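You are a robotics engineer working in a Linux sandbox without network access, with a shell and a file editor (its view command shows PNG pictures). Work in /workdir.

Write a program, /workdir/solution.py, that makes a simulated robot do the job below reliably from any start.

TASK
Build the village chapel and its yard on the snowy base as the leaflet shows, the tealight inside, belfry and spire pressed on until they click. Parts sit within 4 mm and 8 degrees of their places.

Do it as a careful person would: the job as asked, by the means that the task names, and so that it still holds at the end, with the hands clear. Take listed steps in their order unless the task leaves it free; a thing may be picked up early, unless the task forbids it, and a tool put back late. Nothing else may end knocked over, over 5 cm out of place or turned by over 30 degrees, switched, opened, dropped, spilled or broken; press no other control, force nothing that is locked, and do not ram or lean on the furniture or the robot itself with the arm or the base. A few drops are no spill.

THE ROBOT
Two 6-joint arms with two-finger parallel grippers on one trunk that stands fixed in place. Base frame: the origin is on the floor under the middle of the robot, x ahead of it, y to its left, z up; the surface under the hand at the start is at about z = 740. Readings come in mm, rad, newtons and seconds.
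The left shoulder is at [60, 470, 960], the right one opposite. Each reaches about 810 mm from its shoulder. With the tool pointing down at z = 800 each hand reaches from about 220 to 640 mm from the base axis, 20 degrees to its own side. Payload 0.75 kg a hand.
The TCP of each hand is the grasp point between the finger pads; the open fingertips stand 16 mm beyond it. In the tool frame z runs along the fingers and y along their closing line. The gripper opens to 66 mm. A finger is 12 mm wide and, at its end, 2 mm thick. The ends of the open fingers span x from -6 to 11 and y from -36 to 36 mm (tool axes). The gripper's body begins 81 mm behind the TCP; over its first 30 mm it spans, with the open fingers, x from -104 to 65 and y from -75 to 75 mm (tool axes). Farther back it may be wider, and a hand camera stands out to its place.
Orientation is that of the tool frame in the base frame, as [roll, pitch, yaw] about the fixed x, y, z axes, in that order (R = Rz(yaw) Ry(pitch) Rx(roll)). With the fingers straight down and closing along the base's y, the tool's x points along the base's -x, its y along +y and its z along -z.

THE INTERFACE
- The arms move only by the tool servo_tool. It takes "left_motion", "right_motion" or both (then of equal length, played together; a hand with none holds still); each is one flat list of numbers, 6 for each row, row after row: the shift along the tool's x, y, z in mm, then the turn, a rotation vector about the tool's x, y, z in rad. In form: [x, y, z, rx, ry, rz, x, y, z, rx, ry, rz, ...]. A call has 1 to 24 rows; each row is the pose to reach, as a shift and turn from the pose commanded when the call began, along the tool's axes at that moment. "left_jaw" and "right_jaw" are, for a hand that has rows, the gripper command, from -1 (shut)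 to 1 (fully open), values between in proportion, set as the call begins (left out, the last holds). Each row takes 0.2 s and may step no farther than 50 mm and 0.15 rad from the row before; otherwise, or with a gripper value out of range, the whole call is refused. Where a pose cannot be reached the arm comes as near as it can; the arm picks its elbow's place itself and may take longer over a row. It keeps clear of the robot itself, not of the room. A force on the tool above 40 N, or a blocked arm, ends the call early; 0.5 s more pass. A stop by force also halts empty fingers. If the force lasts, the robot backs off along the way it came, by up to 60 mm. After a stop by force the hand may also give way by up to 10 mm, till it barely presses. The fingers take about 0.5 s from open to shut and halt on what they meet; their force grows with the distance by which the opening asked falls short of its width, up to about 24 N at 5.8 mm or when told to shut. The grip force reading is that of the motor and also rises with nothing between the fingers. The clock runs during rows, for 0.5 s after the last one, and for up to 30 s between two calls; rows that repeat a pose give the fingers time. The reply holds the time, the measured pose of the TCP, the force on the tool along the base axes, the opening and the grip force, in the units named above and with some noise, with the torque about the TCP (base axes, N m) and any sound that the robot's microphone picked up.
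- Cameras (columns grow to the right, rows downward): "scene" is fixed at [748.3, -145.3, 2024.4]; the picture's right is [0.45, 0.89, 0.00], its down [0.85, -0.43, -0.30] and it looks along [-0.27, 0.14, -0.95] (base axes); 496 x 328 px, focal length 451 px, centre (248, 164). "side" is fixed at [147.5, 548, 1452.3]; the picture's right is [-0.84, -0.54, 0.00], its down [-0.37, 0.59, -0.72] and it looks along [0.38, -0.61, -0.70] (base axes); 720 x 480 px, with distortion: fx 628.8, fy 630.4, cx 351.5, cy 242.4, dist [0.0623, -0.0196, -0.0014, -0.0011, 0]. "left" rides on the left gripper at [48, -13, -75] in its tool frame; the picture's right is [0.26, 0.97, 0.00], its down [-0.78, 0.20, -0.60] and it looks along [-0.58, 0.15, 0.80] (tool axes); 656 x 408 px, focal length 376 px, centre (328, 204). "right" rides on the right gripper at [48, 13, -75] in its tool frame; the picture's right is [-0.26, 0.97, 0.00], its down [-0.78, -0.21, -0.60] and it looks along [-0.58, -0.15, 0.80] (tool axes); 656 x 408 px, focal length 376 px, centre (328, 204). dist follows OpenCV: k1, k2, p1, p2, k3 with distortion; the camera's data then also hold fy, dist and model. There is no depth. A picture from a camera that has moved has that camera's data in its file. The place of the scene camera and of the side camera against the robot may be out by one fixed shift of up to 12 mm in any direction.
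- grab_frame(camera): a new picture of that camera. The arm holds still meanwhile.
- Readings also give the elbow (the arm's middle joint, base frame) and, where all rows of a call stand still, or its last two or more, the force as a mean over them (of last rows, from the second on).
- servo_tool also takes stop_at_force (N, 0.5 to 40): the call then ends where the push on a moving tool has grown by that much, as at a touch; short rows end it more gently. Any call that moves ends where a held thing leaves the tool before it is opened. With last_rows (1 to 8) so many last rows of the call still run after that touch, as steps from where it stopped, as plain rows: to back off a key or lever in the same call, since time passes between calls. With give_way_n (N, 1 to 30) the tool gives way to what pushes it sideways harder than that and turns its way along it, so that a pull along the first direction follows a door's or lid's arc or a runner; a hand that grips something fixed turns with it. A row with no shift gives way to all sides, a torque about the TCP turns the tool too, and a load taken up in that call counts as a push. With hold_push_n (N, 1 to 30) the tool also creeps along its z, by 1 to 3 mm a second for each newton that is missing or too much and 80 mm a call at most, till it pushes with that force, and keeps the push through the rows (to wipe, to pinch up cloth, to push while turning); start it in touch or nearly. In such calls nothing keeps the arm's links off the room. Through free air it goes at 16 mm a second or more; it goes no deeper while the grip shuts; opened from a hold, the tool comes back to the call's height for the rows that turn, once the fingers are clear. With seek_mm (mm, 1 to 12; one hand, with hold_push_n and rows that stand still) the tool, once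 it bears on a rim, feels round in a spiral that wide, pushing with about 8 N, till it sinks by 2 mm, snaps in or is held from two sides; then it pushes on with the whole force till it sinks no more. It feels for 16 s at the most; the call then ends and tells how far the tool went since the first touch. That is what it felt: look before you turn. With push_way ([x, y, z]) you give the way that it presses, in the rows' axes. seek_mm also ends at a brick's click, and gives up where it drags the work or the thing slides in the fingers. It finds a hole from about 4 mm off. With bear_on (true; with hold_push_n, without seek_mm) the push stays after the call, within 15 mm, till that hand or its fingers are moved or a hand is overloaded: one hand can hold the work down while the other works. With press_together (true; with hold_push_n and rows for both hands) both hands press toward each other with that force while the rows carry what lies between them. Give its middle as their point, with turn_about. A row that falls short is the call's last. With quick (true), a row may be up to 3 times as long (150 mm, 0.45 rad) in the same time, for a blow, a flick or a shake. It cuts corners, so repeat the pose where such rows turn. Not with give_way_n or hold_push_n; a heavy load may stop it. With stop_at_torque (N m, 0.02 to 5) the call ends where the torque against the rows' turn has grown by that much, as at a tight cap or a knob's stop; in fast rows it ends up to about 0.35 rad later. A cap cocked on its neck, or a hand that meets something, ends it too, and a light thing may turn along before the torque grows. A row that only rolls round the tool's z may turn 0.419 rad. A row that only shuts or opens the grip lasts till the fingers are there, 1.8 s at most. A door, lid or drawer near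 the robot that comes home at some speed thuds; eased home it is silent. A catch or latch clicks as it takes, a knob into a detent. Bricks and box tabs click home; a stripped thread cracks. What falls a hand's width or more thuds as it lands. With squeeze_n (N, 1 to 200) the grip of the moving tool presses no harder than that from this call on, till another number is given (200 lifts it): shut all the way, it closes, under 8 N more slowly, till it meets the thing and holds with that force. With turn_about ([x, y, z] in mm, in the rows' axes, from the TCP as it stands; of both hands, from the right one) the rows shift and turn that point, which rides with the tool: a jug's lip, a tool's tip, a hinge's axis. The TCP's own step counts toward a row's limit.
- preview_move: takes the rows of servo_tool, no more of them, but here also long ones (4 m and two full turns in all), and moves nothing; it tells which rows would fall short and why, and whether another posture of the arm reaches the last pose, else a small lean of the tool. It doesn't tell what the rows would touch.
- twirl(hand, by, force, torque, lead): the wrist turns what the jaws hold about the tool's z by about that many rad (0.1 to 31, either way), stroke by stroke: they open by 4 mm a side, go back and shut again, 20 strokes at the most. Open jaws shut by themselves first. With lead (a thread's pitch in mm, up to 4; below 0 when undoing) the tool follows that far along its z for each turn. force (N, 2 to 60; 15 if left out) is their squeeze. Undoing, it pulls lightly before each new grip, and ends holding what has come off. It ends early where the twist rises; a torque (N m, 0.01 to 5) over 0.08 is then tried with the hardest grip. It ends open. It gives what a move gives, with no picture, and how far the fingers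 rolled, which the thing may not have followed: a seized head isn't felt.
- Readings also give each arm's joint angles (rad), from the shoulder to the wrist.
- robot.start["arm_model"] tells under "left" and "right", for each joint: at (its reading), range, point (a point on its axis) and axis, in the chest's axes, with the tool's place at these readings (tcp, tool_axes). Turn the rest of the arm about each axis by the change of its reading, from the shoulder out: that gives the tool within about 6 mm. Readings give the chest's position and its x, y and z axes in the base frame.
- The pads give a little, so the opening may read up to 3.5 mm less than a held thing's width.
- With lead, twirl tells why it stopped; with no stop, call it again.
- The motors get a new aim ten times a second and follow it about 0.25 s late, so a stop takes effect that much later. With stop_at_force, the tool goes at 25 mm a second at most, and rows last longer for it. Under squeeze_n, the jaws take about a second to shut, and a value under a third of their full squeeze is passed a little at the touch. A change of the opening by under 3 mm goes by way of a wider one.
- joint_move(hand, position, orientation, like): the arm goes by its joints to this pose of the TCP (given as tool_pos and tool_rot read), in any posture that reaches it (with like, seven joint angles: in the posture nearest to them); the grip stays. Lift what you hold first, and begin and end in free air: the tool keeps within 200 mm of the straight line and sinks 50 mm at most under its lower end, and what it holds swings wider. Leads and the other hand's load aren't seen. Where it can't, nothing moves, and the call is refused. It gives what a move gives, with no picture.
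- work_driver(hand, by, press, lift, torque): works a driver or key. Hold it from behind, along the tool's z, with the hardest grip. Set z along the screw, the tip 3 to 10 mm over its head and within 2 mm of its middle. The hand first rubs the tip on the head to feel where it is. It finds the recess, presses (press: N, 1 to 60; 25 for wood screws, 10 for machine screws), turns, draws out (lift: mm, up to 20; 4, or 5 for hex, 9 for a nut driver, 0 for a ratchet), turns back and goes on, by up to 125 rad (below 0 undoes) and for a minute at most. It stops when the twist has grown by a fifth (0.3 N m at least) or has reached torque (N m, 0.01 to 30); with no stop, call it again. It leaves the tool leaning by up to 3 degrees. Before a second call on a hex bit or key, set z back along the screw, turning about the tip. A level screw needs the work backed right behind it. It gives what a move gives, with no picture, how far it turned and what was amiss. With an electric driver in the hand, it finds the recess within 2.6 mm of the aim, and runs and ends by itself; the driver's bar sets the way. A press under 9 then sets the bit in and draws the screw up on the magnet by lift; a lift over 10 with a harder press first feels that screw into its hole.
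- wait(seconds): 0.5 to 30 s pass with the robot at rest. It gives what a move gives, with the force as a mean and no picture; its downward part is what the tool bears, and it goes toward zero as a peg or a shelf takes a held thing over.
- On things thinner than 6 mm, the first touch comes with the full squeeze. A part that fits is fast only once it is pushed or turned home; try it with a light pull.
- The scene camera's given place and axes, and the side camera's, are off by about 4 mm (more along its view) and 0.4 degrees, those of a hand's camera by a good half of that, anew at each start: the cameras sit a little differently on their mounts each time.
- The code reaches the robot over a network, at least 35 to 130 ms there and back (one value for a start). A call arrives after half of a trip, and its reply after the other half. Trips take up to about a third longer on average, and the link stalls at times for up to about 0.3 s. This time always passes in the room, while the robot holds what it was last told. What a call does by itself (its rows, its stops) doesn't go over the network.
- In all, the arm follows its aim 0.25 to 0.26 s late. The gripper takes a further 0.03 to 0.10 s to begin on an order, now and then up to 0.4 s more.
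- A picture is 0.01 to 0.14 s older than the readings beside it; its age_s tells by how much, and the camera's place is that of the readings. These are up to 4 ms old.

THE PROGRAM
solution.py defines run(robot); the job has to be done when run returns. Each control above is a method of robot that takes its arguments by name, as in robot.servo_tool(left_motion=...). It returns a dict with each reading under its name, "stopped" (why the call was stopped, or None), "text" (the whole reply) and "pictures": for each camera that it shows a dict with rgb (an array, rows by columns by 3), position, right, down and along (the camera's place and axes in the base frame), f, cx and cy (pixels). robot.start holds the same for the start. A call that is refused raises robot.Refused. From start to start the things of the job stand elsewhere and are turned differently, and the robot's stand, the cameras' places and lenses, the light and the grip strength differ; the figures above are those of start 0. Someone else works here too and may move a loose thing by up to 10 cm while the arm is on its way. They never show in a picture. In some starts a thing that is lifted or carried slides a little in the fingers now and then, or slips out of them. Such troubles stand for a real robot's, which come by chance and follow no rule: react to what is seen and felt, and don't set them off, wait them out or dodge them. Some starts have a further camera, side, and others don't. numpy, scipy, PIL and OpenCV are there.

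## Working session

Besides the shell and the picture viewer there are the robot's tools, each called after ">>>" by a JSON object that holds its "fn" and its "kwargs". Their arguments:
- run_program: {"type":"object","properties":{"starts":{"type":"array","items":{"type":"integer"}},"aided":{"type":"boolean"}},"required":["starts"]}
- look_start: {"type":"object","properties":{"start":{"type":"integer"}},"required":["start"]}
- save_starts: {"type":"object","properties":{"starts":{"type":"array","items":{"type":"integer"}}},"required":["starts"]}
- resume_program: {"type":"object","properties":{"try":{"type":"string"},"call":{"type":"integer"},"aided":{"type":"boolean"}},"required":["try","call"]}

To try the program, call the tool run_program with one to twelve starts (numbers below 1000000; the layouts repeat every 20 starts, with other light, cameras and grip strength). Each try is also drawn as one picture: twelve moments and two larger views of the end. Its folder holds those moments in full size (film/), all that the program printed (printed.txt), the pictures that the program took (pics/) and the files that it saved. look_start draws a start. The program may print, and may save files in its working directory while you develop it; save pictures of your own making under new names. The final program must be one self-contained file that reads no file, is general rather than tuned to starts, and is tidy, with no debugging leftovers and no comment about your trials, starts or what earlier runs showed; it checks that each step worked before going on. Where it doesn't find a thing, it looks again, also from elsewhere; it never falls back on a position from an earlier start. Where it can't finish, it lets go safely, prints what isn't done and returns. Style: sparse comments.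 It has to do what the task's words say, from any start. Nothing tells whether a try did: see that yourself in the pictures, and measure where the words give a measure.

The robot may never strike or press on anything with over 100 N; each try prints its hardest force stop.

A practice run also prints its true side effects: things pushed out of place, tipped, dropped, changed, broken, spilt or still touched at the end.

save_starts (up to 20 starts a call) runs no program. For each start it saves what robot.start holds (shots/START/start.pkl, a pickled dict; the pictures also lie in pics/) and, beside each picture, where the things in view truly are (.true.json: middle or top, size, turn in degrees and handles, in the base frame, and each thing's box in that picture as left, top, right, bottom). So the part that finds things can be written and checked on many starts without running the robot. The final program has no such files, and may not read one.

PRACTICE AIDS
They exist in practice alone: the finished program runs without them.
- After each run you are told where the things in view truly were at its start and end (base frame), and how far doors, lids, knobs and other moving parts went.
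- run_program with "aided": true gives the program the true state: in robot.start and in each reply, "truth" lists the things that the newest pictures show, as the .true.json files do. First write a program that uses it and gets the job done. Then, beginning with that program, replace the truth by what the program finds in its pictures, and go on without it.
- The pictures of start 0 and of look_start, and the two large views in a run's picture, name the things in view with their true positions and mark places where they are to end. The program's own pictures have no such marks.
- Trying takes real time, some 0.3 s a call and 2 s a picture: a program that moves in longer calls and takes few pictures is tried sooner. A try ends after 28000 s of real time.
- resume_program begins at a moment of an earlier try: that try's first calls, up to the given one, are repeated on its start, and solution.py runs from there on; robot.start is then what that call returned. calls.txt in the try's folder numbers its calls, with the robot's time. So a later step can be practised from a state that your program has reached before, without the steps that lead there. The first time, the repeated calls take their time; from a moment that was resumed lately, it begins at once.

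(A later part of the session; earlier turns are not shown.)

```bash
cd /workdir && wc -l src/*.py dev/*.py && cat src/h_task.py
```

```text
   275 src/a_geom.py
    64 src/b_kin.py
   183 src/c_cam.py
   143 src/d_parts.py
   268 src/e_world.py
   198 src/f_arm.py
   212 src/g_plan.py
   506 src/h_task.py
    22 dev/arm0.py
    80 dev/arm1.py
    15 dev/crop.py
     6 dev/dump.py
    32 dev/e1.py
    13 dev/e2.py
    21 dev/eA.py
     7 dev/ed.py
   135 dev/env.py
     6 dev/env0.py
    29 dev/f1.py
    43 dev/f2.py
    40 dev/f3.py
    18 dev/holds.py
   114 dev/hooks.py
    40 dev/kin.py
    13 dev/m1.py
    33 dev/m2.py
    30 dev/m3.py
    24 dev/m4.py
    73 dev/model0.py
    15 dev/mont.py
    14 dev/ov.py
    20 dev/paints.py
    11 dev/plot.py
    39 dev/r1.py
    12 dev/r2.py
     4 dev/raw.py
    10 dev/scans.py
     7 dev/shares.py
    14 dev/show.py
    12 dev/sim.py
    16 dev/slides.py
    17 dev/sum.py
    30 dev/t1.py
    14 dev/t2.py
    18 dev/t3.py
    22 dev/t4.py
    25 dev/t5.py
    12 dev/t6.py
    24 dev/t7.py
    25 dev/t8.py
     3 dev/t9.py
   134 dev/viz.py
     8 dev/x0.py
    20 dev/x1.py
     9 dev/x2.py
    16 dev/x3.py
     4 dev/xh.py
  3198 total


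# ---------------------------------------------------------------- the job

AREAS = {  # where to search first, and among which headings
    "base": (((380, 620), (-150, 120)), np.arange(-114, -65, 4)),
    "rack": (((360, 560), (90, 290)), np.arange(-110, -69, 4)),
    "strip": (((240, 450), (-160, 80)), np.arange(-118, -61, 4)),
    "roof": (((380, 680), (-320, -120)), np.arange(-120, -59, 7.5)),
    "leaflet": (((630, 780), (-150, 200)), np.arange(-110, -69, 4))}
LOOSE = ("tealight", "belfry", "spire")
SPOTS = [(380, -215), (500, -215), (330, -100), (330, 60), (420, 190), (560, -120), (540, 170)]
CHAPEL = ["tealight", "door gable", "window gable", "wall 1", "wall 2", "roof", "belfry", "spire"]
YARD = ["tree 1", "tree 2", "tall tree", "lantern", "snowman", "fence 1", "fence 2", "fence 3", "fence 4"]
NEARBY = lattice(*[np.linspace(-2.4, 2.4, 13)] * 2)


class Stuck(Exception):
    """A step can't be done."""


class Lost(Exception):
    """A part isn't where it was believed to be."""


class Seat:
    """A place for a part on a support (None: the table), and where to aim at it."""

    def __init__(self, part, support, T):
        self.part, self.support, self.T = part, support, T
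        how, final = HANDLING[part.kind], support is part.world[SUPPORTS.get(part.name, "base")]
        self.levels, self.rise = (how.levels, how.rise) if final else ((TAB,) * bool(support), TAB)
        self.clicks = final and part.name in SUPPORTS
        self.ground = support if support and not support.parent else part.world["base"]
        self.bodies = list(dict.fromkeys([part, support or self.ground, self.ground]))
        self.aim_afresh()

    def turned(self, angle):
        return Seat(self.part, self.support, self.T @ turn(EZ, angle))

    def pose(self):
        return self.T if self.support is None else self.support.pose() @ self.T

    def offset(self):
        return between(self.pose(), self.part.pose())

    def height(self):
        return self.part.pose()[2, 3] - self.pose()[2, 3]

    def holds(self):
        """Whether the part sits in it."""
        d = self.offset()
        return norm(d[:3]) < 3 and norm(d[3:]) < 6 * DEG

    def vacant(self):
        return all(norm((body.pose() - self.pose())[:3, 3]) > 8 for body in self.part.world.present())

    def tool(self, height):
        return raised(self.pose(), height) @ pose((*self.aim, 0)) @ inv(self.part.T)

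    def aim_afresh(self):
        self.aim, self.drift, self.odds = np.zeros(2), np.zeros(2), np.exp(-norm(NEARBY) ** 2)

    def missed(self, at):
        """Aim at the likeliest spot that is left after a miss, allowing for the arm's drift."""
        self.odds *= 1 - 0.5 * np.exp(-norm(NEARBY - at) ** 2 / 0.6)
        self.drift = np.clip(self.drift + 0.25 * (at - self.aim - self.drift), -1.5, 1.5)
        self.aim = NEARBY[self.odds.argmax()] - self.drift


class Builder:
    def __init__(self, robot):
        self.robot, self.world = robot, World()
        self.left, self.right = self.arms = [Arm(self.world, robot, side) for side in SIDES]
        self.scene = Frame(self.world, "scene", None, Picture(robot.start["pictures"]["scene"]).T, spread(5, 5, 7, 0.4, 0.4, 0.4))
        self.base = self.world["base"]

    # moving and looking

    def go(self, arm, q, gap=None):
        """Take an arm to a posture along a free way."""
        if q is None:
            return False
        for _ in range(3):
            room = Room(arm)
            early = gap is not None and (gap < arm.gap or room.clearance(arm.q, gap) > 10)
            way = room.route(q, max(gap, arm.gap) if early else arm.gap)
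            if way is None:
                return False
            path = []
            for a, b in zip(way, way[1:]):
                far = norm(arm.pose(a)[:3, 3] - arm.pose(b)[:3, 3]) + 1
                path += [a + (b - a) * s for s in (min(15 / far, 0.3), max(1 - 30 / far, 0.5), max(1 - 10 / far, 0.8), 1)]
            if arm.follow(path, jaw=gap if early else None) and norm(arm.pose()[:3, 3] - arm.pose(q)[:3, 3]) < 16:
                return gap is None or early or arm.set_jaw(gap)
            arm.anchor()
            self.check_hold(arm)
        return False

    def withdraw(self, arm):
        """Take an empty hand away, if need be after the other."""
        def away(a):
            return not self.world.carried_by(a) and (norm(a.q - home(a)) < 0.2 or self.go(a, home(a), OPEN))

        if not (away(arm) or away(arm.other()) and away(arm)):
            raise Stuck(f"the {arm.side} arm has no free way back")

    def look(self, arm, bodies):
        """True if the first of the bodies is met, False if it isn't there, None if it is out of view."""
        return self.world.register(arm.picture(), arm.camera, bodies).get(bodies[0])

    def take_view(self, arm, bodies, point, interest=None, **options):
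        """Bring an empty hand's camera to where it tells most."""
        return any(self.go(arm, q, OPEN) for q in viewpoints(arm, bodies, point, interest, **options)[:4])

    def study(self, arm, bodies, point, interest, **options):
        return self.look(arm, bodies) if self.take_view(arm, bodies, point, interest, **options) else None

    # finding things

    def spot(self, pic, camera, body, box, yaws, enough=0.55):
        """Search a picture for a thing that stands on the table."""
        score, T = self.world.scan(pic, camera, body, box, yaws, 1.5 if camera is self.scene else 2)
        LOG("spot", body.name, score, None if T is None else T[:3, 3])
        if score < 0.08:
            return False
        kept = body.parent, body.T
        body.put(None, T, spread(8, 8, 0.2, 0.05, 0.05, 3 * (len(yaws) > 1)))
        if self.world.register(pic, camera, [body], enough).get(body):
            return True
        body.put(*kept, spread(3, 3, 0.2, 0.05, 0.05, 1))
        return False

    def search(self, bodies, spots):
        """Look down on some spots of the table till the things are found."""
        for x, y in spots:
            arm = self.left if y > 0 else self.right
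            self.withdraw(arm.other())
            if self.take_view(arm, [], np.array([x, y, TABLE_Z]), distances=(330,), heights=(75, 85)):
                pic, box = arm.picture(), ((x - 130, x + 130), (y - 120, y + 120))
                bodies = [b for b in bodies if not self.spot(pic, arm.camera, b, box, self.headings(b))]
            if not bodies:
                return True
        return False

    def headings(self, body):
        if body.name == "roof":
            return np.arange(-180, 0, 7.5)
        return np.arange(-134, -45, 4) if body.name in AREAS else (0,)

    def search_again(self, body):
        here = body.pose()[:2, 3] if body.known() else np.mean(AREAS[body.name][0], 1) if body.name in AREAS else SPOTS[0]
        if not self.search([body], [here] + sorted(SPOTS, key=lambda s: norm(np.subtract(s, here)))):
            raise Stuck(f"the {body.kind} can't be found")

    def survey(self):
        """Find everything, and learn how the arms truly lie against their readings."""
        world = self.world
        for arm in self.arms:
            world.register(arm.sample, arm.camera, arm.fingers)
            arm.anchor()
            arm.follow([home(arm)])
        pic = Picture(self.robot.grab_frame(camera="scene")["pictures"]["scene"])
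        for name, (box, yaws) in AREAS.items():
            self.spot(pic, self.scene, world[name], box, yaws, 0.4)
        if not self.base.known():
            self.search_again(self.base)
        for arm, board in ((self.left, "rack"), (self.right, "strip")):
            interest = np.eye(len(world.P))[arm.cols][:9] * np.r_[np.full(6, 300), 1, 1, 1][:, None]
            bodies = [b for b in (self.base, world[board], world["roof"]) if b.known()]
            for far in (380, 300, 260, 220):
                if self.study(arm, bodies, self.base.pose()[:3, 3], interest, distances=(far,), heights=(40, 60, 80)):
                    arm.caution /= 2
            self.withdraw(arm)
            arm.caution = 0
        self.search([world[name] for name in LOOSE], SPOTS)
        for name in ("rack", "strip", "roof"):
            if not world[name].known():
                self.search_again(world[name])

    # bringing the base within reach

    def effort(self, shift):
        """How hard the far plates would be to set, were the base shifted by so much."""
        plates = [self.world[name] for name in CHAPEL[1:5]]
        kept, costs = [(b, b.parent, b.T) for b in plates + [self.base]], []
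        self.base.T = pose(shift) @ self.base.T
        for part in plates:
            costs.append(plan_move(self.left, part.pose(), self.place(part)).cost)
            part.parent, part.T = self.base, PLACES[part.name]
        for body, parent, T in kept:
            body.parent, body.T = parent, T
        return max(np.array(costs) - [1.6, 1.6, 3.2, 2.7])

    def best_shift(self):
        room, rim = Room(self.left, [self.base], alone=True), apply(self.base.pose(), self.base.hulls[0].cloud(8))
        rim[:, 2] = TABLE_Z + 16
        options = [(self.effort(np.zeros(3)) - 0.1, np.zeros(3))]
        for angle in np.array([12, 25, 40, 55]) * DEG:
            way, far = np.array([-np.cos(angle), np.sin(angle), 0]), 0
            while far < 42 and room.distance(rim + (far + 2) * way) > 4:
                far += 2
            options += [(max(self.effort(d * way), -0.45) + 0.003 * d, d * way) for d in (0.6 * far, far)]
        return min(options, key=lambda option: option[0])[1]

    def draw_base(self):
        """Slide the base a little nearer, by the web between slot and recess, if its far slots are hard to reach."""
        base = self.base
        goal = base.pose()[:3, 3] + self.best_shift()
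        for _ in range(3):
            shift = (goal - base.pose()[:3, 3]) * [1, 1, 0]
            LOG("DRAW", shift)
            if norm(shift) < 6:
                return
            _, arm, grip, _ = self.plan(base.pose(), Seat(base, None, pose(shift) @ base.pose()))
            if arm is None:
                return
            self.withdraw(arm.other())
            if self.grasp(arm, base, grip):
                before, more = arm.pose(), np.zeros(3)
                for _ in range(3):
                    arm.slide(pose(shift + more) @ before, step=4, free=False)
                    short = shift - (arm.pose() - before)[:3, 3] * [1, 1, 0]
                    if short @ shift < 2.5 * norm(shift):
                        break
                    more = 0.8 * (more + short)
                arm.ease()
                base.T = pose(shift - short) @ base.T
            arm.set_jaw(grip.opening)
            arm.slide(raised(arm.pose(), 40), free=False)
            base.loosen(spread(2, 2, 0, 0, 0, 1.5))
            self.locate(arm, base)

    # taking a part

    def place(self, part):
        return Seat(part, self.world[SUPPORTS.get(part.name, "base")], PLACES[part.name])

    def plan(self, source, seat, limit=np.inf):
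        best = Move(limit, None, None, None)
        for arm in self.arms:
            best = min(best, plan_move(arm, source, seat, best.cost), key=lambda move: move.cost)
        return best

    def stops(self, part):
        """Vacant seats in which a part can rest on its way."""
        alike = [name for name in STORES if kind(name) == part.kind or {name, part.name} <= set(LINED_UP)]
        seats = [Seat(part, self.world[STORES[name][0]], STORES[name][1]) for name in alike]
        seats += [Seat(part, self.base, PLACES[name]) for name in alike if part.kind == "fence" and name != part.name]
        return [seat for seat in seats if seat.vacant()]

    def next_move(self, part):
        """A move to the part's place, or to a stop on the way if that makes it much easier."""
        best = self.plan(part.pose(), self.place(part))
        for stop in self.stops(part) if best.cost > 2.2 else ():
            onward = self.plan(stop.pose(), self.place(part), best.cost - 0.6)
            move = onward.arm and self.plan(part.pose(), stop, best.cost - 0.6)
            if move and move.arm:
                best = move._replace(cost=max(move.cost, onward.cost) + 0.6)
        if best.arm is None:
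            raise Stuck(f"there is no way to hold the {part.kind}")
        LOG("PLAN", part.name, best.arm.side, best.cost, getattr(best.seat.support, "name", None), best.seat.T[:3, 3], apply(best.grip.T, PAD), best.grip.width, round(180 - slant(best.grip.T)))
        return best

    def locate(self, arm, part):
        """Take a close look at a thing, and search for it if it has gone."""
        holder, tried = part.parent or part, []
        for attempt in range(4):
            holder.loosen(spread(2, 2, 0, 0, 0, 0.7))
            if self.study(arm, [part, holder], part.middle(), part.against(arm), avoid=tried):
                return
            tried.append(arm.q)
            if attempt % 2 == (part is not holder):
                self.search_again(holder)
                self.withdraw(arm.other())
        raise Stuck(f"the {part.kind} can't be found")

    def grasp(self, arm, part, grip):
        """Close a hand on a part; False if it isn't there."""
        holder, arm.grip = part.parent or part, grip

        def over(height):
            return raised(part.pose() @ grip.T, height)

        if not self.go(arm, arm.solve(over(35)), grip.opening):
            raise Stuck(f"there is no free way to the {part.kind}")
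        holder.loosen(spread(0.7, 0.7, 0, 0, 0, 0.2))
        if self.look(arm, [part, holder]) is False:
            return False
        arm.slide(over(12))
        arm.settle(over(9), 1.5, 2)
        arm.slide(over(0), free=False)
        self.look(arm, [part])
        arm.settle(over(0), 1.6, 2)
        arm.set_jaw(0)
        return arm.gap > max(1.8, grip.width - 8)

    def check_hold(self, arm):
        if self.world.carried_by(arm) and arm.gap < max(1.5, arm.grip.width - 12):
            raise Lost

    def lift(self, arm, origin):
        """Draw a part out of its seat; the fingers have centred it between them."""
        part, pad = origin.part, apply(arm.grip.T, PAD)
        part.attach(arm)
        part.loosen(spread(0.6, 1.2, 0.6, 1.2, 1.2, 1.2), inv(part.T) @ pose(PAD))
        row = np.zeros((1, len(self.world.P)))
        row[0, part.cols] = part.T[1, :3] @ np.c_[np.eye(3), -skew(pad)]
        self.world.measure(row, -apply(part.T, pad)[1:2], [0.35])
        arm.slide(raised(arm.pose(), origin.rise + 4), step=5, free=False)
        self.check_hold(arm)
        arm.slide(raised(arm.pose(), 22))
        self.check_hold(arm)

    # setting it in

    def watch(self, arm, seat, eyes, shake=1.0):
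        """Measure a held part against its seat; what isn't met is sought farther off."""
        self.check_hold(arm)
        part, pics = seat.part, [(eye.picture(), eye.camera) for eye in eyes]
        lost, astray = True, False
        for _ in range(3):
            part.loosen(spread(0.25, 0.1, 0.25, 0.5, 0.7, 0.25) * shake * lost, inv(part.T) @ pose(PAD))
            seat.ground.loosen(spread(3, 3, 0, 0, 0, 1.2) * astray)
            seen = [self.world.register(pic, camera, seat.bodies) for pic, camera in pics]
            lost, astray = ({s[body] for s in seen if body in s} == {False} for body in (part, seat.ground))
            if not (lost or astray):
                break
            shake = min(5 * shake, 20)
        return not astray

    def lower(self, arm, seat, heights, free=False):
        """Take a held part through these heights over its seat; gives the height that it has come to."""
        path = [q for q in (arm.solve(seat.tool(dz), arm.q) for dz in heights) if q is not None]
        if not path:
            raise Stuck(f"the place of the {seat.part.kind} is out of reach")
        arm.follow(path, free)
        self.check_hold(arm)
        return seat.height()

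    def lower_to(self, arm, seat, height, free=False):
        now = seat.height()
        return self.lower(arm, seat, np.linspace(now, height, int(abs(now - height) / 5) + 2)[1:], free)

    def thread(self, arm, seat, level):
        """Get a held part past a height at which it may catch, in short pecks."""
        free, eyes = level == seat.levels[0], [arm.other(), arm]
        self.lower_to(arm, seat, level + 6, free)
        self.watch(arm, seat, eyes)
        for peck in range(12):
            self.lower(arm, seat, [level + 7] * 2 * bool(peck) + [level + 2.5], free)
            if peck % 3 == 2:
                seat.ground.loosen(spread(0.4, 0.4, 0, 0, 0, 0.15))
                self.watch(arm, seat, eyes)
            LOG("peck", peck, seat.offset() * [1, 1, 1, 57, 57, 57], seat.aim)
            before = seat.offset()[:2]
            if self.lower(arm, seat, [level, level - 3]) < level - 0.8:
                self.watch(arm, seat, eyes[:1])
                if seat.height() < level - 0.8:
                    return True
            seat.missed((before + seat.offset()[:2]) / 2)
        return False

    def set_in(self, arm, seat):
        """Lower a held part into its seat and see that it is home."""
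        for level in seat.levels:
            if seat.height() > level - 1 and not self.thread(arm, seat, level):
                return False
        for _ in range(0 if seat.levels else 5):
            self.lower_to(arm, seat, 8, True)
            self.watch(arm, seat, [arm.other()])
            self.lower(arm, seat, [5, 2])
            if norm(seat.offset()[:2]) < 1:
                break
        for beyond in (2.5, 5, 8, 13, 19)[:5 if seat.clicks else 3]:
            if "snap" in self.world.sounds:
                break
            height = self.lower_to(arm, seat, -beyond)
            LOG("seat", seat.offset() * [1, 1, 1, 57, 57, 57], arm.force, self.world.sounds)
            if height < 0.8 and not seat.clicks:
                break
        arm.ease()
        if seat.clicks:
            return "snap" in self.world.sounds
        seat.ground.loosen(spread(0.8, 0.8, 0, 0, 0, 0.3))
        self.watch(arm, seat, [arm.other(), arm], 3)
        LOG("seated", seat.offset() * [1, 1, 1, 57, 57, 57])
        return seat.height() < 3.5

    def deliver(self, arm, seat):
        """Bring a held part to a seat and set it in under the other hand's camera."""
        part, other, tried = seat.part, arm.other(), []
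        if not any(self.go(arm, arm.solve(seat.tool(seat.rise + over))) for over in (25, 16, 10)):
            raise Stuck(f"there is no free way to the place of the {part.kind}")
        seat.ground.loosen(spread(0.5, 0.5, 0, 0, 0, 0.2))
        self.watch(arm, seat, [arm], 4)
        self.world.sounds = ""
        for _ in range(4):
            self.lower_to(arm, seat, seat.rise + 10, not tried)
            seat.aim_afresh()
            point = apply(seat.pose(), (0, 0, seat.rise + 15))
            self.take_view(other, seat.bodies, point, part.against(seat.support or seat.ground), avoid=tried)
            tried.append(other.q)
            if self.watch(arm, seat, [other]) and self.set_in(arm, seat):
                return
        raise Stuck(f"the {part.kind} doesn't go in")

    def release(self, arm):
        arm.set_jaw(arm.grip.opening)
        arm.slide(raised(arm.pose(), 30), step=8)

    def let_go(self, arm, seat):
        """Leave a part in its seat; tells whether it is seen there."""
        part = seat.part
        part.put(seat.support, seat.T, spread(1.2, 1.2, 1.5, 1, 1, 1))
        seat.ground.loosen(spread(0.5, 0.5, 0, 0, 0, 0.2))
        self.release(arm)
        seen = [self.look(eye, seat.bodies) for eye in (arm.other(), arm)]
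        LOG("PLACED", part.name, seen, seat.offset() * [1, 1, 1, 57, 57, 57])
        self.withdraw(arm.other())
        return any(seen) and seat.holds() or self.confirm(seat, arm)

    def confirm(self, seat, arm):
        """Take fresh looks at a part that should be in its seat."""
        part, tried = seat.part, []
        for eye in (arm, arm.other(), arm):
            self.withdraw(eye.other())
            part.loosen(spread(1.5, 1.5, 2.5, 3, 3, 2))
            seat.ground.loosen(spread(1, 1, 0, 0, 0, 0.4))
            seen = self.study(eye, seat.bodies, part.middle(), part.against(seat.ground), avoid=tried)
            LOG("NOTE confirm", part.name, seen, seat.offset() * [1, 1, 1, 57, 57, 57])
            if seen and seat.holds():
                return True
            tried.append(eye.q)
        return False

    def put_back(self, arm, seat, origin):
        """Return a held part to where it was taken from."""
        arm.slide(raised(arm.pose(), np.clip(seat.rise + 16 - seat.height(), 0, seat.rise + 16)), free=False)
        self.withdraw(arm.other())
        self.deliver(arm, origin)
        self.let_go(arm, origin)

    def carry(self, part):
        """Take a part from where it is to its place."""
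        if not part.known():
            self.search_again(part)
        trouble = f"the {part.kind} can't be grasped"
        for _ in range(8):
            arm = self.next_move(part).arm
            self.withdraw(arm.other())
            seen_at = part.pose()[:3, 3]
            self.locate(arm, part)
            if norm(part.pose()[:3, 3] - seen_at) > 15:
                continue
            _, arm, grip, seat = self.next_move(part)
            self.withdraw(arm.other())
            origin = Seat(part, part.parent, part.T)
            try:
                if not self.grasp(arm, part, grip):
                    self.release(arm)
                    continue
                self.lift(arm, origin)
                try:
                    self.deliver(arm, seat)
                except Stuck as why:
                    trouble = str(why)
                    LOG("BACK", trouble)
                    self.put_back(arm, seat, origin)
                    self.locate(arm, self.base)
                    continue
                if not self.let_go(arm, seat):
                    trouble = f"the {part.kind} doesn't stay in its place"
                elif norm((seat.pose() - self.place(part).pose())[:3, 3]) < 1:
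                    return
            except Lost:
                LOG("LOST", part.name, part.pose()[:3, 3])
                part.put(origin.support, origin.T, spread(3, 3, 0.5, 1, 1, 3))
                self.release(arm)
        raise Stuck(trouble)

    def stand_clear(self):
        """Set down whatever is still held and take both hands away."""
        for arm in self.arms:
            for part in self.world.carried_by(arm):
                below = Room(arm).distance(apply(part.pose(), part.hulls[0].cloud(7)), 300)
                arm.slide(raised(arm.pose(), -max(below, 0)), free=False, stop_at_force=15)
                part.attach(None)
                self.release(arm)
        for arm in self.arms + self.arms:
            if norm(arm.q - home(arm)) > 0.2 and not self.go(arm, home(arm), OPEN):
                arm.slide(raised(arm.pose(), 40), free=False)


def run(robot):
    builder, todo = Builder(robot), CHAPEL + YARD
    try:
        builder.survey()
        builder.draw_base()
        while todo:
            builder.carry(builder.world[todo[0]])
            todo.pop(0)
        print("The chapel and its yard are built.")
    except (Stuck, robot.Refused) as why:
        print(f"Stopped, because {why}. Not in place: {', '.join(todo)}.")
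    builder.stand_clear()
```

```bash
cd /workdir && cat src/a_geom.py src/b_kin.py src/c_cam.py
```

```text
import itertools
from collections import namedtuple

import cv2
import numpy as np
from scipy.sparse.csgraph import dijkstra
from scipy.spatial import ConvexHull
from scipy.spatial.transform import Rotation

cv2.setNumThreads(1)
DEG = np.pi / 180
EX, EY, EZ = np.eye(3)
TABLE_Z = 740.0


# ---------------------------------------------------------------- poses

def skew(v):
    return np.array([[0, -v[2], v[1]], [v[2], 0, -v[0]], [-v[1], v[0], 0]])


def expm(w):
    t = np.sqrt(w[0] ** 2 + w[1] ** 2 + w[2] ** 2)
    if t < 1e-12:
        return np.eye(3)
    k = skew(np.asarray(w) / t)
    return np.eye(3) + np.sin(t) * k + (1 - np.cos(t)) * k @ k


def logm(R):
    w = np.array([R[2, 1] - R[1, 2], R[0, 2] - R[2, 0], R[1, 0] - R[0, 1]]) / 2
    sin, cos = np.sqrt(w @ w), (np.trace(R) - 1) / 2
    if cos < -0.9:
        return Rotation.from_matrix(R).as_rotvec()
    return w if sin < 1e-9 else w * np.arctan2(sin, cos) / sin


def pose(p=(0, 0, 0), R=None):
    T = np.eye(4)
    T[:3, 3] = p
    if R is not None:
        T[:3, :3] = R
    return T


def turn(axis, degrees):
    return pose(R=expm(np.asarray(axis, float) * degrees * DEG))


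def inv(T):
    return pose(-T[:3, :3].T @ T[:3, 3], T[:3, :3].T)


def apply(T, X):
    return np.asarray(X) @ T[:3, :3].T + T[:3, 3]


def nudge(T, d):
    """Shift and turn a pose along its own axes."""
    return T @ pose(d[:3], expm(d[3:]))


def between(A, B):
    D = inv(A) @ B
    return np.r_[D[:3, 3], logm(D[:3, :3])]


def carried(T):
    """What a nudge of a frame does to another that is fixed in it at T."""
    A = np.zeros((6, 6))
    A[:3, :3] = A[3:, 3:] = T[:3, :3].T
    A[:3, 3:] = -T[:3, :3].T @ skew(T[:3, 3])
    return A


def raised(T, dz):
    return pose((0, 0, dz)) @ T


def heading(T):
    return np.arctan2(T[1, 0], T[0, 0]) / DEG


def slant(T):
    return np.arccos(np.clip(T[2, 2], -1, 1)) / DEG


def norm(v):
    return np.linalg.norm(v, axis=-1)


# ---------------------------------------------------------------- solids

def inside(poly, P):
    a, b = poly, np.roll(poly, -1, 0)
    x, y = P[:, :1], P[:, 1:2]
    cross = a[:, 0] + (y - a[:, 1]) * (b[:, 0] - a[:, 0]) / (b[:, 1] - a[:, 1] + 1e-12)
    return (((a[:, 1] > y) != (b[:, 1] > y)) & (x < cross)).sum(1) % 2 == 1


def along(a, b, step):
    n = max(1, int(norm(b - a) / step + 0.37))
    return a + (np.arange(n)[:, None] + 0.5) / n * (b - a), np.tile((b - a) / norm(b - a), (n, 1))


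def outline(poly, z, step):
    pts = np.c_[poly, np.full(len(poly), z)]
    return [along(a, b, step) for a, b in zip(pts, np.roll(pts, -1, 0))]


def corners(lo, hi):
    return np.array(list(itertools.product(*zip(lo, hi))), float)


class Prism:
    """A polygon drawn out along its own z, with marks painted on its end faces."""

    def __init__(self, poly, z0, z1, paint, frame=None, marks=(), side=None, step=3.0):
        self.poly, self.z = np.array(poly, float), (z0, z1)
        self.paint, self.side = paint, paint if side is None else side
        self.frame = np.eye(4) if frame is None else frame
        self.marks = [(np.array(p, float), colour, ends) for p, colour, ends in marks]
        self.box = corners(np.r_[self.poly.min(0), z0], np.r_[self.poly.max(0), z1])
        self.rims = []
        for end, z in enumerate(self.z):
            edges = outline(self.poly, z, step)
            edges += [e for p, _, ends in self.marks if end in ends for e in outline(p, z, min(step, 3.0))]
            self.rims += edges
        if z1 - z0 > 1.5:
            self.rims += [along(np.r_[p, z0], np.r_[p, z1], step) for p in self.poly]
        self.rims = [np.vstack(x) for x in zip(*self.rims)]

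    def edges(self, eye):
        return self.rims

    def cast(self, o, D):
        a = self.poly
        e = np.roll(a, -1, 0) - a
        w = a - o[:2]
        den = D[:, :1] * e[:, 1] - D[:, 1:2] * e[:, 0] + 1e-12
        t = (w[:, 0] * e[:, 1] - w[:, 1] * e[:, 0]) / den
        s = (w[:, 0] * D[:, 1:2] - w[:, 1] * D[:, :1]) / den
        z = o[2] + t * D[:, 2:]
        t[(t < 0) | (s < 0) | (s > 1) | (z < self.z[0]) | (z > self.z[1])] = np.inf
        face, t = t.argmin(1) + 2, t.min(1)
        paint = np.full(len(D), self.side)
        if not self.z[0] <= o[2] <= self.z[1]:
            end = int(o[2] > self.z[1])
            tc = (self.z[end] - o[2]) / (D[:, 2] + 1e-12)
            P = o[:2] + tc[:, None] * D[:, :2]
            k = np.flatnonzero((tc > 0) & (tc < t) & inside(a, P))
            t[k], face[k], paint[k] = tc[k], end, self.paint
            for poly, colour, ends in self.marks:
                if end in ends:
                    j = k[((P[k] > poly.min(0)) & (P[k] < poly.max(0))).all(1)]
                    paint[j[inside(poly, P[j])]] = colour
        return t, paint, face


class Lathe:
    """A turned shape: rows of (radius, height, paint of the band up to the next row)."""

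    def __init__(self, rows, frame=None, step=2.0):
        rows = np.array(rows, float)
        self.r, self.h, self.paint = rows[:, 0], rows[:, 1], rows[:-1, 2].astype(int)
        self.frame = np.eye(4) if frame is None else frame
        self.box = corners((-self.r.max(),) * 2 + (self.h.min(),), (self.r.max(),) * 2 + (self.h.max(),))
        self.step = step
        way = np.unwrap(np.arctan2(np.diff(self.h), np.diff(self.r)))
        sharp = np.r_[True, (abs(np.diff(way)) > 0.6) | (np.diff(self.paint) != 0), True]
        self.rings = []
        for r, h in rows[sharp & (self.r > 1), :2]:
            a = np.linspace(0, 2 * np.pi, int(6.3 * r / step + 4.37), endpoint=False)
            self.rings.append((np.c_[r * np.cos(a), r * np.sin(a), h + 0 * a], np.c_[-np.sin(a), np.cos(a), 0 * a]))

    def edges(self, eye):
        found = list(self.rings)
        far, way = np.hypot(eye[0], eye[1]) + 1e-9, np.arctan2(eye[1], eye[0])
        for r0, r1, h0, h1 in zip(self.r, self.r[1:], self.h, self.h[1:]):
            if abs(h1 - h0) > 0.2:
                c = (r0 + (r1 - r0) / (h1 - h0) * (eye[2] - h0)) / far
                for a in (way + np.arccos(c), way - np.arccos(c)) if abs(c) < 1 else ():
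                    u = np.array([np.cos(a), np.sin(a)])
                    found.append(along(np.r_[r0 * u, h0], np.r_[r1 * u, h1], self.step))
        return [np.vstack(x) for x in zip(*found)]

    def cast(self, o, D):
        r0, r1, h0, h1 = self.r[:-1], self.r[1:], self.h[:-1], self.h[1:]
        flat = abs(h1 - h0) < 1e-6
        k = (r1 - r0) / np.where(flat, 1, h1 - h0)
        c0, dz = r0 + k * (o[2] - h0), D[:, 2:] + 1e-12
        A = (D[:, :2] ** 2).sum(1)[:, None] - (k * dz) ** 2
        B = (D[:, :2] @ o[:2])[:, None] - c0 * k * dz
        disc = B * B - A * (o[:2] @ o[:2] - c0 * c0)
        best = np.full(A.shape, np.inf)
        for sign in (-1, 1):
            t = (-B + sign * np.sqrt(np.maximum(disc, 0))) / (A + 1e-15)
            z = o[2] + t * dz
            best = np.where((disc > 0) & (t > 0) & ((z - h0) * (z - h1) <= 0) & (t < best), t, best)
        t = (h0[flat] - o[2]) / dz
        r = np.hypot(o[0] + t * D[:, :1], o[1] + t * D[:, 1:2])
        best[:, flat] = np.where((t > 0) & ((r - r0[flat]) * (r - r1[flat]) <= 0), t, np.inf)
        band = best.argmin(1)
        return best.min(1), self.paint[band], flat[band] * (band + 1)


class Hull:
    """A convex solid, to be seen or to be kept clear of."""

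    def __init__(self, points, paint=0, traced=None):
        hull = ConvexHull(points)
        self.points, self.faces, self.equations = hull.points, hull.simplices, hull.equations
        self.neighbours = hull.neighbors
        self.planes = np.unique(hull.equations.round(5), axis=0)
        self.box = hull.points[hull.vertices]
        self.middle = (self.box.min(0) + self.box.max(0)) / 2
        self.radius = norm(self.box - self.middle).max()
        self.frame, self.paint, self.traced = np.eye(4), paint, traced

    def distance(self, X):
        return (X @ self.planes[:, :3].T + self.planes[:, 3]).max(-1)

    def cloud(self, step):
        found = []
        for a, b, c in self.points[self.faces]:
            n = int(max(norm(a - b), norm(b - c), norm(c - a)) / step * 2) + 1
            i, j = np.array([(i, j) for i in range(n + 1) for j in range(n + 1 - i)]).T[:, :, None] / n
            found.append(a + i * (b - a) + j * (c - a))
        X = np.vstack(found)
        X = X[np.argsort(-np.sum(X @ self.planes[:, :3].T + self.planes[:, 3] > -0.01, 1), kind="stable")]
        return X[np.unique(np.floor(X / step), axis=0, return_index=True)[1]]

    def edges(self, eye):
        found = [(np.zeros((0, 3)), np.zeros((0, 3)))]
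        front = self.equations[:, :3] @ eye + self.equations[:, 3] > 0
        for i in np.flatnonzero(front) if self.traced is not None else ():
            for j in np.flatnonzero(~front[self.neighbours[i]]):
                X, way = along(*self.points[np.delete(self.faces[i], j)], 1.2)
                found.append((X[X[:, 2] > self.traced], way[X[:, 2] > self.traced]))
        return [np.vstack(x) for x in zip(*found)]

    def cast(self, o, D):
        slope = D @ self.planes[:, :3].T + 1e-12
        t = -(self.planes[:, :3] @ o + self.planes[:, 3]) / slope
        enter, leave = np.where(slope < 0, t, 0).max(1), np.where(slope > 0, t, np.inf).min(1)
        return np.where((enter < leave) & (enter > 0), enter, np.inf), np.full(len(D), self.paint), np.zeros(len(D), int)


def block(x, y, z):
    return corners(*zip(x, y, z))


def rounded(*rows):
    """Points round a turned shape, from rows of (radius, height)."""
    return np.array([(x, y, z) for r, z in rows for x, y in disc(0, 0, 1.02 * r, 12)])


def rect(x, y, w, h):
    return [(x - w / 2, y - h / 2), (x + w / 2, y - h / 2), (x + w / 2, y + h / 2), (x - w / 2, y + h / 2)]


def disc(x, y, r, n=16, span=(0, 360)):
    a = np.linspace(span[0], span[1], n, endpoint=span[1] - span[0] < 360) * DEG
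    return list(zip(x + r * np.cos(a), y + r * np.sin(a)))


def arch(x, y0, y1, r):
    return [(x - r, y0), (x + r, y0)] + disc(x, y1 - r, r, 7, (0, 180))


def mirrored(half):
    return list(half) + [(-x, y) for x, y in half[::-1] if x > 0]


UPRIGHT = turn(EX, 90)


# ---------------------------------------------------------------- arm geometry

SIDES = ("left", "right")
LINKS = np.array([[0, 0, 0], [0, 0, 0], [59.55, 0, 300], [0, 0, 200], [0, 0, 100], [0, 0, 0]])
UPPER, FORE, HAND = np.hypot(59.55, 300), 300.0, 200.0
ELBOW = np.arctan2(59.55, 300)
Q_LOW = np.array([-2.9, -1.7, ELBOW + 0.12, -2.95, -1.75, -2.95])
Q_HIGH = np.array([2.9, 1.195, 2.9, 2.95, 2.1, 2.95])


class Chain:
    """The six joints of one arm."""

    def __init__(self, side):
        self.sign = -1 if side == "left" else 1
        self.shoulder = np.array([60.0, -470.0 * self.sign, 960.0])
        self.axes = np.array([EZ * self.sign, EY, EY, EZ * self.sign, EY, EZ * self.sign])

    def joints(self, q):
        """Tool pose, and a point and the direction of each joint's axis."""
        R, p = np.eye(3), self.shoulder
        points, axes = np.empty((6, 3)), np.empty((6, 3))
        for i, axis in enumerate(self.axes):
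            points[i] = p = p + R @ LINKS[i]
            axes[i] = R @ axis
            c, s = np.cos(q[i]), np.sin(q[i]) * axis.sum()
            R = R @ np.array([[c, -s, 0], [s, c, 0], [0, 0, 1]] if axis[2] else [[c, 0, s], [0, 1, 0], [-s, 0, c]])
        return pose(p + HAND * R[:, 2], R), points, axes

    def tool(self, q):
        return self.joints(q)[0]

    def jacobian(self, q):
        """Shift and turn of the tool, along its own axes, for each joint."""
        T, points, axes = self.joints(q)
        return np.vstack([(np.cross(axes, T[:3, 3] - points) @ T[:3, :3]).T, (axes @ T[:3, :3]).T])

    def solve(self, T, near=None):
        """Elbow-up joint angles for a tool pose, or None."""
        w = T[:3, 3] - HAND * T[:3, 2] - self.shoulder
        bend = (w @ w - UPPER ** 2 - FORE ** 2) / (2 * UPPER * FORE)
        if abs(bend) >= 1:
            return None
        bend, swing = np.arccos(bend), np.arctan2(w[1], w[0])
        lift = np.arctan2(np.hypot(w[0], w[1]), w[2]) - np.arctan2(FORE * np.sin(bend), UPPER + FORE * np.cos(bend))
        M = (expm((0, 0, swing)) @ expm((0, lift + bend, 0))).T @ T[:3, :3]
        near = np.array([0, 0, 0, 0, 1, 0]) if near is None else near
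        options = []
        for s in (1, -1):
            q = np.array([swing, lift - ELBOW, bend + ELBOW, np.arctan2(s * M[1, 2], s * M[0, 2]),
                          s * np.arccos(np.clip(M[2, 2], -1, 1)), np.arctan2(s * M[2, 1], -s * M[2, 0])])
            q[[0, 3, 5]] *= self.sign
            options.append(q)
        return min(options, key=lambda q: abs(q - near)[3:5].sum())

    def read(self, reading, side):
        """Joint angles from a reading, refined by its tool pose."""
        q = np.delete(reading[side + "_joint angles"], 2)
        T = pose(reading[side + "_tool_pos"], Rotation.from_euler("xyz", reading[side + "_tool_rot"]).as_matrix())
        scale = np.array([1 / 0.13] * 3 + [1 / 0.0008] * 3)
        J = self.jacobian(q) * scale[:, None]
        return q + np.linalg.solve(J.T @ J + np.eye(6) / 0.0006 ** 2, J.T @ (between(self.tool(q), T) * scale))


# ---------------------------------------------------------------- pictures

PAINTS = [  # usual colour, and the spread of its red/green, blue/green and brightness, in logarithms
    ((128, 128, 128), (1, 1, 1)),
    ((30, 30, 30), (0.1, 0.1, 0.5)),
    ((98, 61, 53), (0.11, 0.07, 0.4)),
    ((175, 172, 160), (0.06, 0.07, 0.28)),
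    ((58, 56, 51), (0.08, 0.08, 0.5)),
    ((116, 108, 91), (0.06, 0.07, 0.27)),
    ((130, 95, 57), (0.1, 0.13, 0.5)),
    ((42, 41, 56), (0.09, 0.16, 0.45)),
    ((135, 100, 38), (0.11, 0.26, 0.45)),
    ((135, 128, 114), (0.07, 0.08, 0.42)),
    ((110, 35, 30), (0.25, 0.1, 0.4)),
    ((28, 26, 23), (0.1, 0.09, 0.48)),
    ((33, 42, 28), (0.15, 0.13, 0.5)),
    ((83, 66, 35), (0.09, 0.19, 0.52)),
    ((103, 99, 90), (0.07, 0.07, 0.36)),
    ((108, 97, 83), (0.09, 0.09, 0.45)),
    ((160, 152, 134), (0.06, 0.07, 0.35)),
    ((24, 22, 19), (0.09, 0.1, 0.55))]
(ANY, HIDDEN, TABLE, SNOW, HOLE, STONE, WOOD, BLUE, GOLD, WHITE, RED, BLACK, GREEN, TINSEL, SHADE, WAX, PAPER,
 FINGER) = range(len(PAINTS))


def log_colour(rgb):
    L = np.log(np.maximum(rgb, 0) + 12.0)
    return np.stack([L[..., 0] - L[..., 1], L[..., 2] - L[..., 1], L.mean(-1)], -1)


PAINT_MEAN = log_colour(np.array([rgb for rgb, _ in PAINTS], float))
PAINT_SPREAD = np.array([spread for _, spread in PAINTS])


class Picture:
    def __init__(self, data):
        rgb, self.f, self.c = data["rgb"], float(data["f"]), np.array([data["cx"], data["cy"]], float) - 0.5
        if data.get("dist") is not None:
            K = np.array([[self.f, 0, self.c[0]], [0, data.get("fy", self.f), self.c[1]], [0, 0, 1]])
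            plain = K.copy()
            plain[1, 1] = self.f
            rgb = cv2.undistort(np.ascontiguousarray(rgb), K, np.array(data["dist"], float), None, plain)
        self.rgb = np.ascontiguousarray(rgb, np.float32)
        self.soft = cv2.GaussianBlur(self.rgb, (0, 0), 2.0)
        self.size = np.array(rgb.shape[1::-1])
        u, _, v = np.linalg.svd(np.array([data["right"], data["down"], data["along"]], float).T)
        self.T = pose(data["position"], u @ v)
        self.cast, self.maps = np.zeros(3), {}

    def project(self, Xc):
        return self.f * Xc[..., :2] / np.maximum(Xc[..., 2:], 1e-3) + self.c

    def rays(self, uv):
        return np.c_[(uv - self.c) / self.f, np.ones(len(uv))]

    def sample(self, uv, soft):
        x, y = np.moveaxis(uv.astype(np.float32), -1, 0)
        return np.where(soft[:, None, None], *(cv2.remap(rgb, x, y, cv2.INTER_LINEAR, borderMode=cv2.BORDER_REPLICATE)
                                               for rgb in (self.soft, self.rgb)))

    def within(self, uv, rim=3):
        return ((uv > rim) & (uv < self.size - 1 - rim)).all(-1)

    def trace(self, T, items, uv):
        """Depth, paint, item and face that the model shows at these pixels of a camera at T."""
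        D = self.rays(uv)
        down = D @ T[2, :3]
        depth = np.where(down < -1e-3, (TABLE_Z - T[2, 3]) / np.minimum(down, -1e-3), 1e5)
        x, y = T[:2, 3:] + T[:2, :3] @ D.T * depth
        paint = np.where((x > 250) & (x < 800) & (y > -320) & (y < 275), TABLE, ANY)
        item, face = np.full(len(uv), -1), np.zeros(len(uv), int)
        back = inv(T)
        for i, (solids, where) in enumerate(items):
            for j, solid in enumerate(solids):
                M = back @ where @ solid.frame
                box = apply(M, solid.box)
                if box[:, 2].max() < 5:
                    continue
                k = np.arange(len(uv))
                if box[:, 2].min() > 1:
                    box = self.project(box)
                    k = np.flatnonzero(((uv >= box.min(0)) & (uv <= box.max(0))).all(1))
                if len(k):
                    t, p, f = solid.cast(-M[:3, 3] @ M[:3, :3], D[k] @ M[:3, :3])
                    hit = t < depth[k]
                    k = k[hit]
                    depth[k], paint[k], item[k], face[k] = t[hit], p[hit], i, f[hit] + 100 * j
        return depth, paint, item, face

    def likeness(self, rgb, paint):
        """From 0 to 1: how well these colours go with these paints."""
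        d = (log_colour(rgb) - self.cast - PAINT_MEAN[paint]) / PAINT_SPREAD[paint]
        return np.where(paint == ANY, 0.5, (1 + (d * d).sum(-1) / 6) ** -2.5)

    def paint_map(self, paint):
        if paint not in self.maps:
            like = self.likeness(cv2.GaussianBlur(self.rgb, (0, 0), 1.0), np.array(paint)) ** 0.5
            self.maps[paint] = np.pad(like.astype(np.float32)[1:-1, 1:-1], 1)
        return self.maps[paint]


class Edges:
    """The model's edge points that a camera should see, with the paints on their two sides."""

    def __init__(self, pic, T, items, wanted, most=260):
        back = inv(T)
        X, way, owner = [np.zeros((0, 3))], [np.zeros((0, 3))], [np.zeros(0, int)]
        for i in wanted:
            solids, where = items[i]
            for solid in solids:
                x, w = solid.edges(apply(inv(where @ solid.frame), T[:3, 3]))
                X.append(apply(solid.frame, x))
                way.append(w @ solid.frame[:3, :3].T)
                owner.append(np.full(len(x), i))
        X, way, owner = np.vstack(X), np.vstack(way), np.concatenate(owner)
        M = np.array([back @ where for _, where in items])[owner]
        Xc = np.einsum("nij,nj->ni", M[:, :3, :3], X) + M[:, :3, 3]
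        uv = pic.project(Xc)
        t = pic.project(Xc + 0.1 * np.einsum("nij,nj->ni", M[:, :3, :3], way)) - uv
        k = np.flatnonzero((Xc[:, 2] > 25) & pic.within(uv) & (norm(t) * Xc[:, 2] > 0.025 * pic.f))
        k = k[pic.trace(T, items, uv[k])[0] > Xc[k, 2] - 0.7]
        n = t[k, ::-1] * [-1, 1] / norm(t[k])[:, None]
        depth, paint, item, face = (a.reshape(4, -1) for a in pic.trace(
            T, items, np.vstack([uv[k] + s * n for s in (-0.6, 0.6, -2.2, 2.2)])))
        good = (paint[0] == paint[2]) & (paint[1] == paint[3]) & (paint != HIDDEN).all(0)
        own = item[:2] == owner[k]
        good &= (own | (depth[:2] > Xc[k, 2] - 3)).all(0) & own.any(0)
        crease = paint[0] == paint[1]
        good &= ~crease | (((face[0] != face[1]) | (item[0] != item[1])) & (face[0] == face[2]) & (face[1] == face[3]))
        for i in wanted:
            mine = np.flatnonzero(good & (owner[k] == i))
            if len(mine) > most:
                good[mine] = False
                good[mine[np.linspace(0, len(mine) - 1, most).astype(int)]] = True
        self.index = k = k[good]
        self.X, self.owner, self.uv = X[k], owner[k], uv[k]
        self.paint, self.crease = paint[:2, good], crease[good]
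        self.bristly = np.isin(self.paint, (GREEN, TINSEL)).any(0)
        self.grain = np.maximum(1, 0.55 * pic.f / Xc[k, 2] * self.bristly)  # pixels that count as one
        self.n, self.across = n[good] * self.grain[:, None], n[good] / self.grain[:, None]

    def match(self, pic, uv, reach):
        """Offset along each normal to the best-fitting edge in the picture, and its quality."""
        if not len(uv):
            return np.zeros(0), np.zeros(0)
        half = int(np.ceil(2 * np.max(reach))) + 5
        s = np.arange(-half, half + 1) / 2
        line = uv[:, None] + s[:, None] * self.n[:, None]
        side = (self.n[:, ::-1] * [0.8, -0.8])[:, None]
        rgb = sum(pic.sample(line + i * side, self.grain > 1.7) for i in (-1, 0, 1)) / 3
        step = norm(rgb[:, 6:-4] - rgb[:, 4:-6])
        wide = norm(rgb[:, 7:-3] - rgb[:, 3:-7])
        slope = step + 0.5 * wide
        lo, hi = rgb[:, 1:-9], rgb[:, 9:-1]
        contrast = norm(hi - lo) / (norm(hi + lo) / 2 + 30)
        a, b = self.paint[:, :, None]
        right = pic.likeness(lo, a) * pic.likeness(hi, b)
        wrong = pic.likeness(lo, b) * pic.likeness(hi, a)
        quality = right ** 0.35 * np.minimum(2 * right / (right + wrong + 1e-9), 1) * contrast / (contrast + 0.12)
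        peak = np.zeros(slope.shape, bool)
        peak[:, 1:-1] = (slope[:, 1:-1] >= slope[:, :-2]) & (slope[:, 1:-1] > slope[:, 2:]) & (slope[:, 1:-1] > 7)
        peak &= slope > 0.6 * cv2.dilate(slope, np.ones((1, 9), np.uint8))
        s = s[5:-5] / np.reshape(reach, (-1, 1))
        j = np.argmax(quality * peak * (abs(s) <= 1) * (1 - 0.5 * s * s), 1)
        i = np.arange(len(j))
        found = quality[i, j] * peak[i, j]
        j = np.clip(j, 1, slope.shape[1] - 2)
        y0, y1, y2 = slope[i, j - 1], slope[i, j], slope[i, j + 1]
        return (j + 5 - half + np.clip(0.5 * (y0 - y2) / (y0 - 2 * y1 + y2 - 1e-9), -1, 1)) / 2, found

    def agreement(self, pic, Xc, ways, grid, gap=2.2):
        """How well the paints change across the edges, for each shift of the points by grid times ways."""
        k = np.flatnonzero(~self.crease)
        k = k[np.linspace(0, len(k) - 1, min(len(k), 130)).astype(int)]
        score, grid = np.zeros(len(grid), np.float32), grid.astype(np.float32)
        for i in k:
            uv = pic.project(grid @ ways[i].T.astype(np.float32) + Xc[i].astype(np.float32))
            (x0, y0), (x1, y1) = (np.clip(uv + 0.5 + s * gap * self.n[i], 0, pic.size - 1).astype(int).T for s in (-1, 1))
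            a, b = (pic.paint_map(p) for p in self.paint[:, i])
            score += np.maximum(a[y0, x0] * b[y1, x1] - b[y0, x0] * a[y1, x1], 0)
        return score / max(len(k), 1)
```

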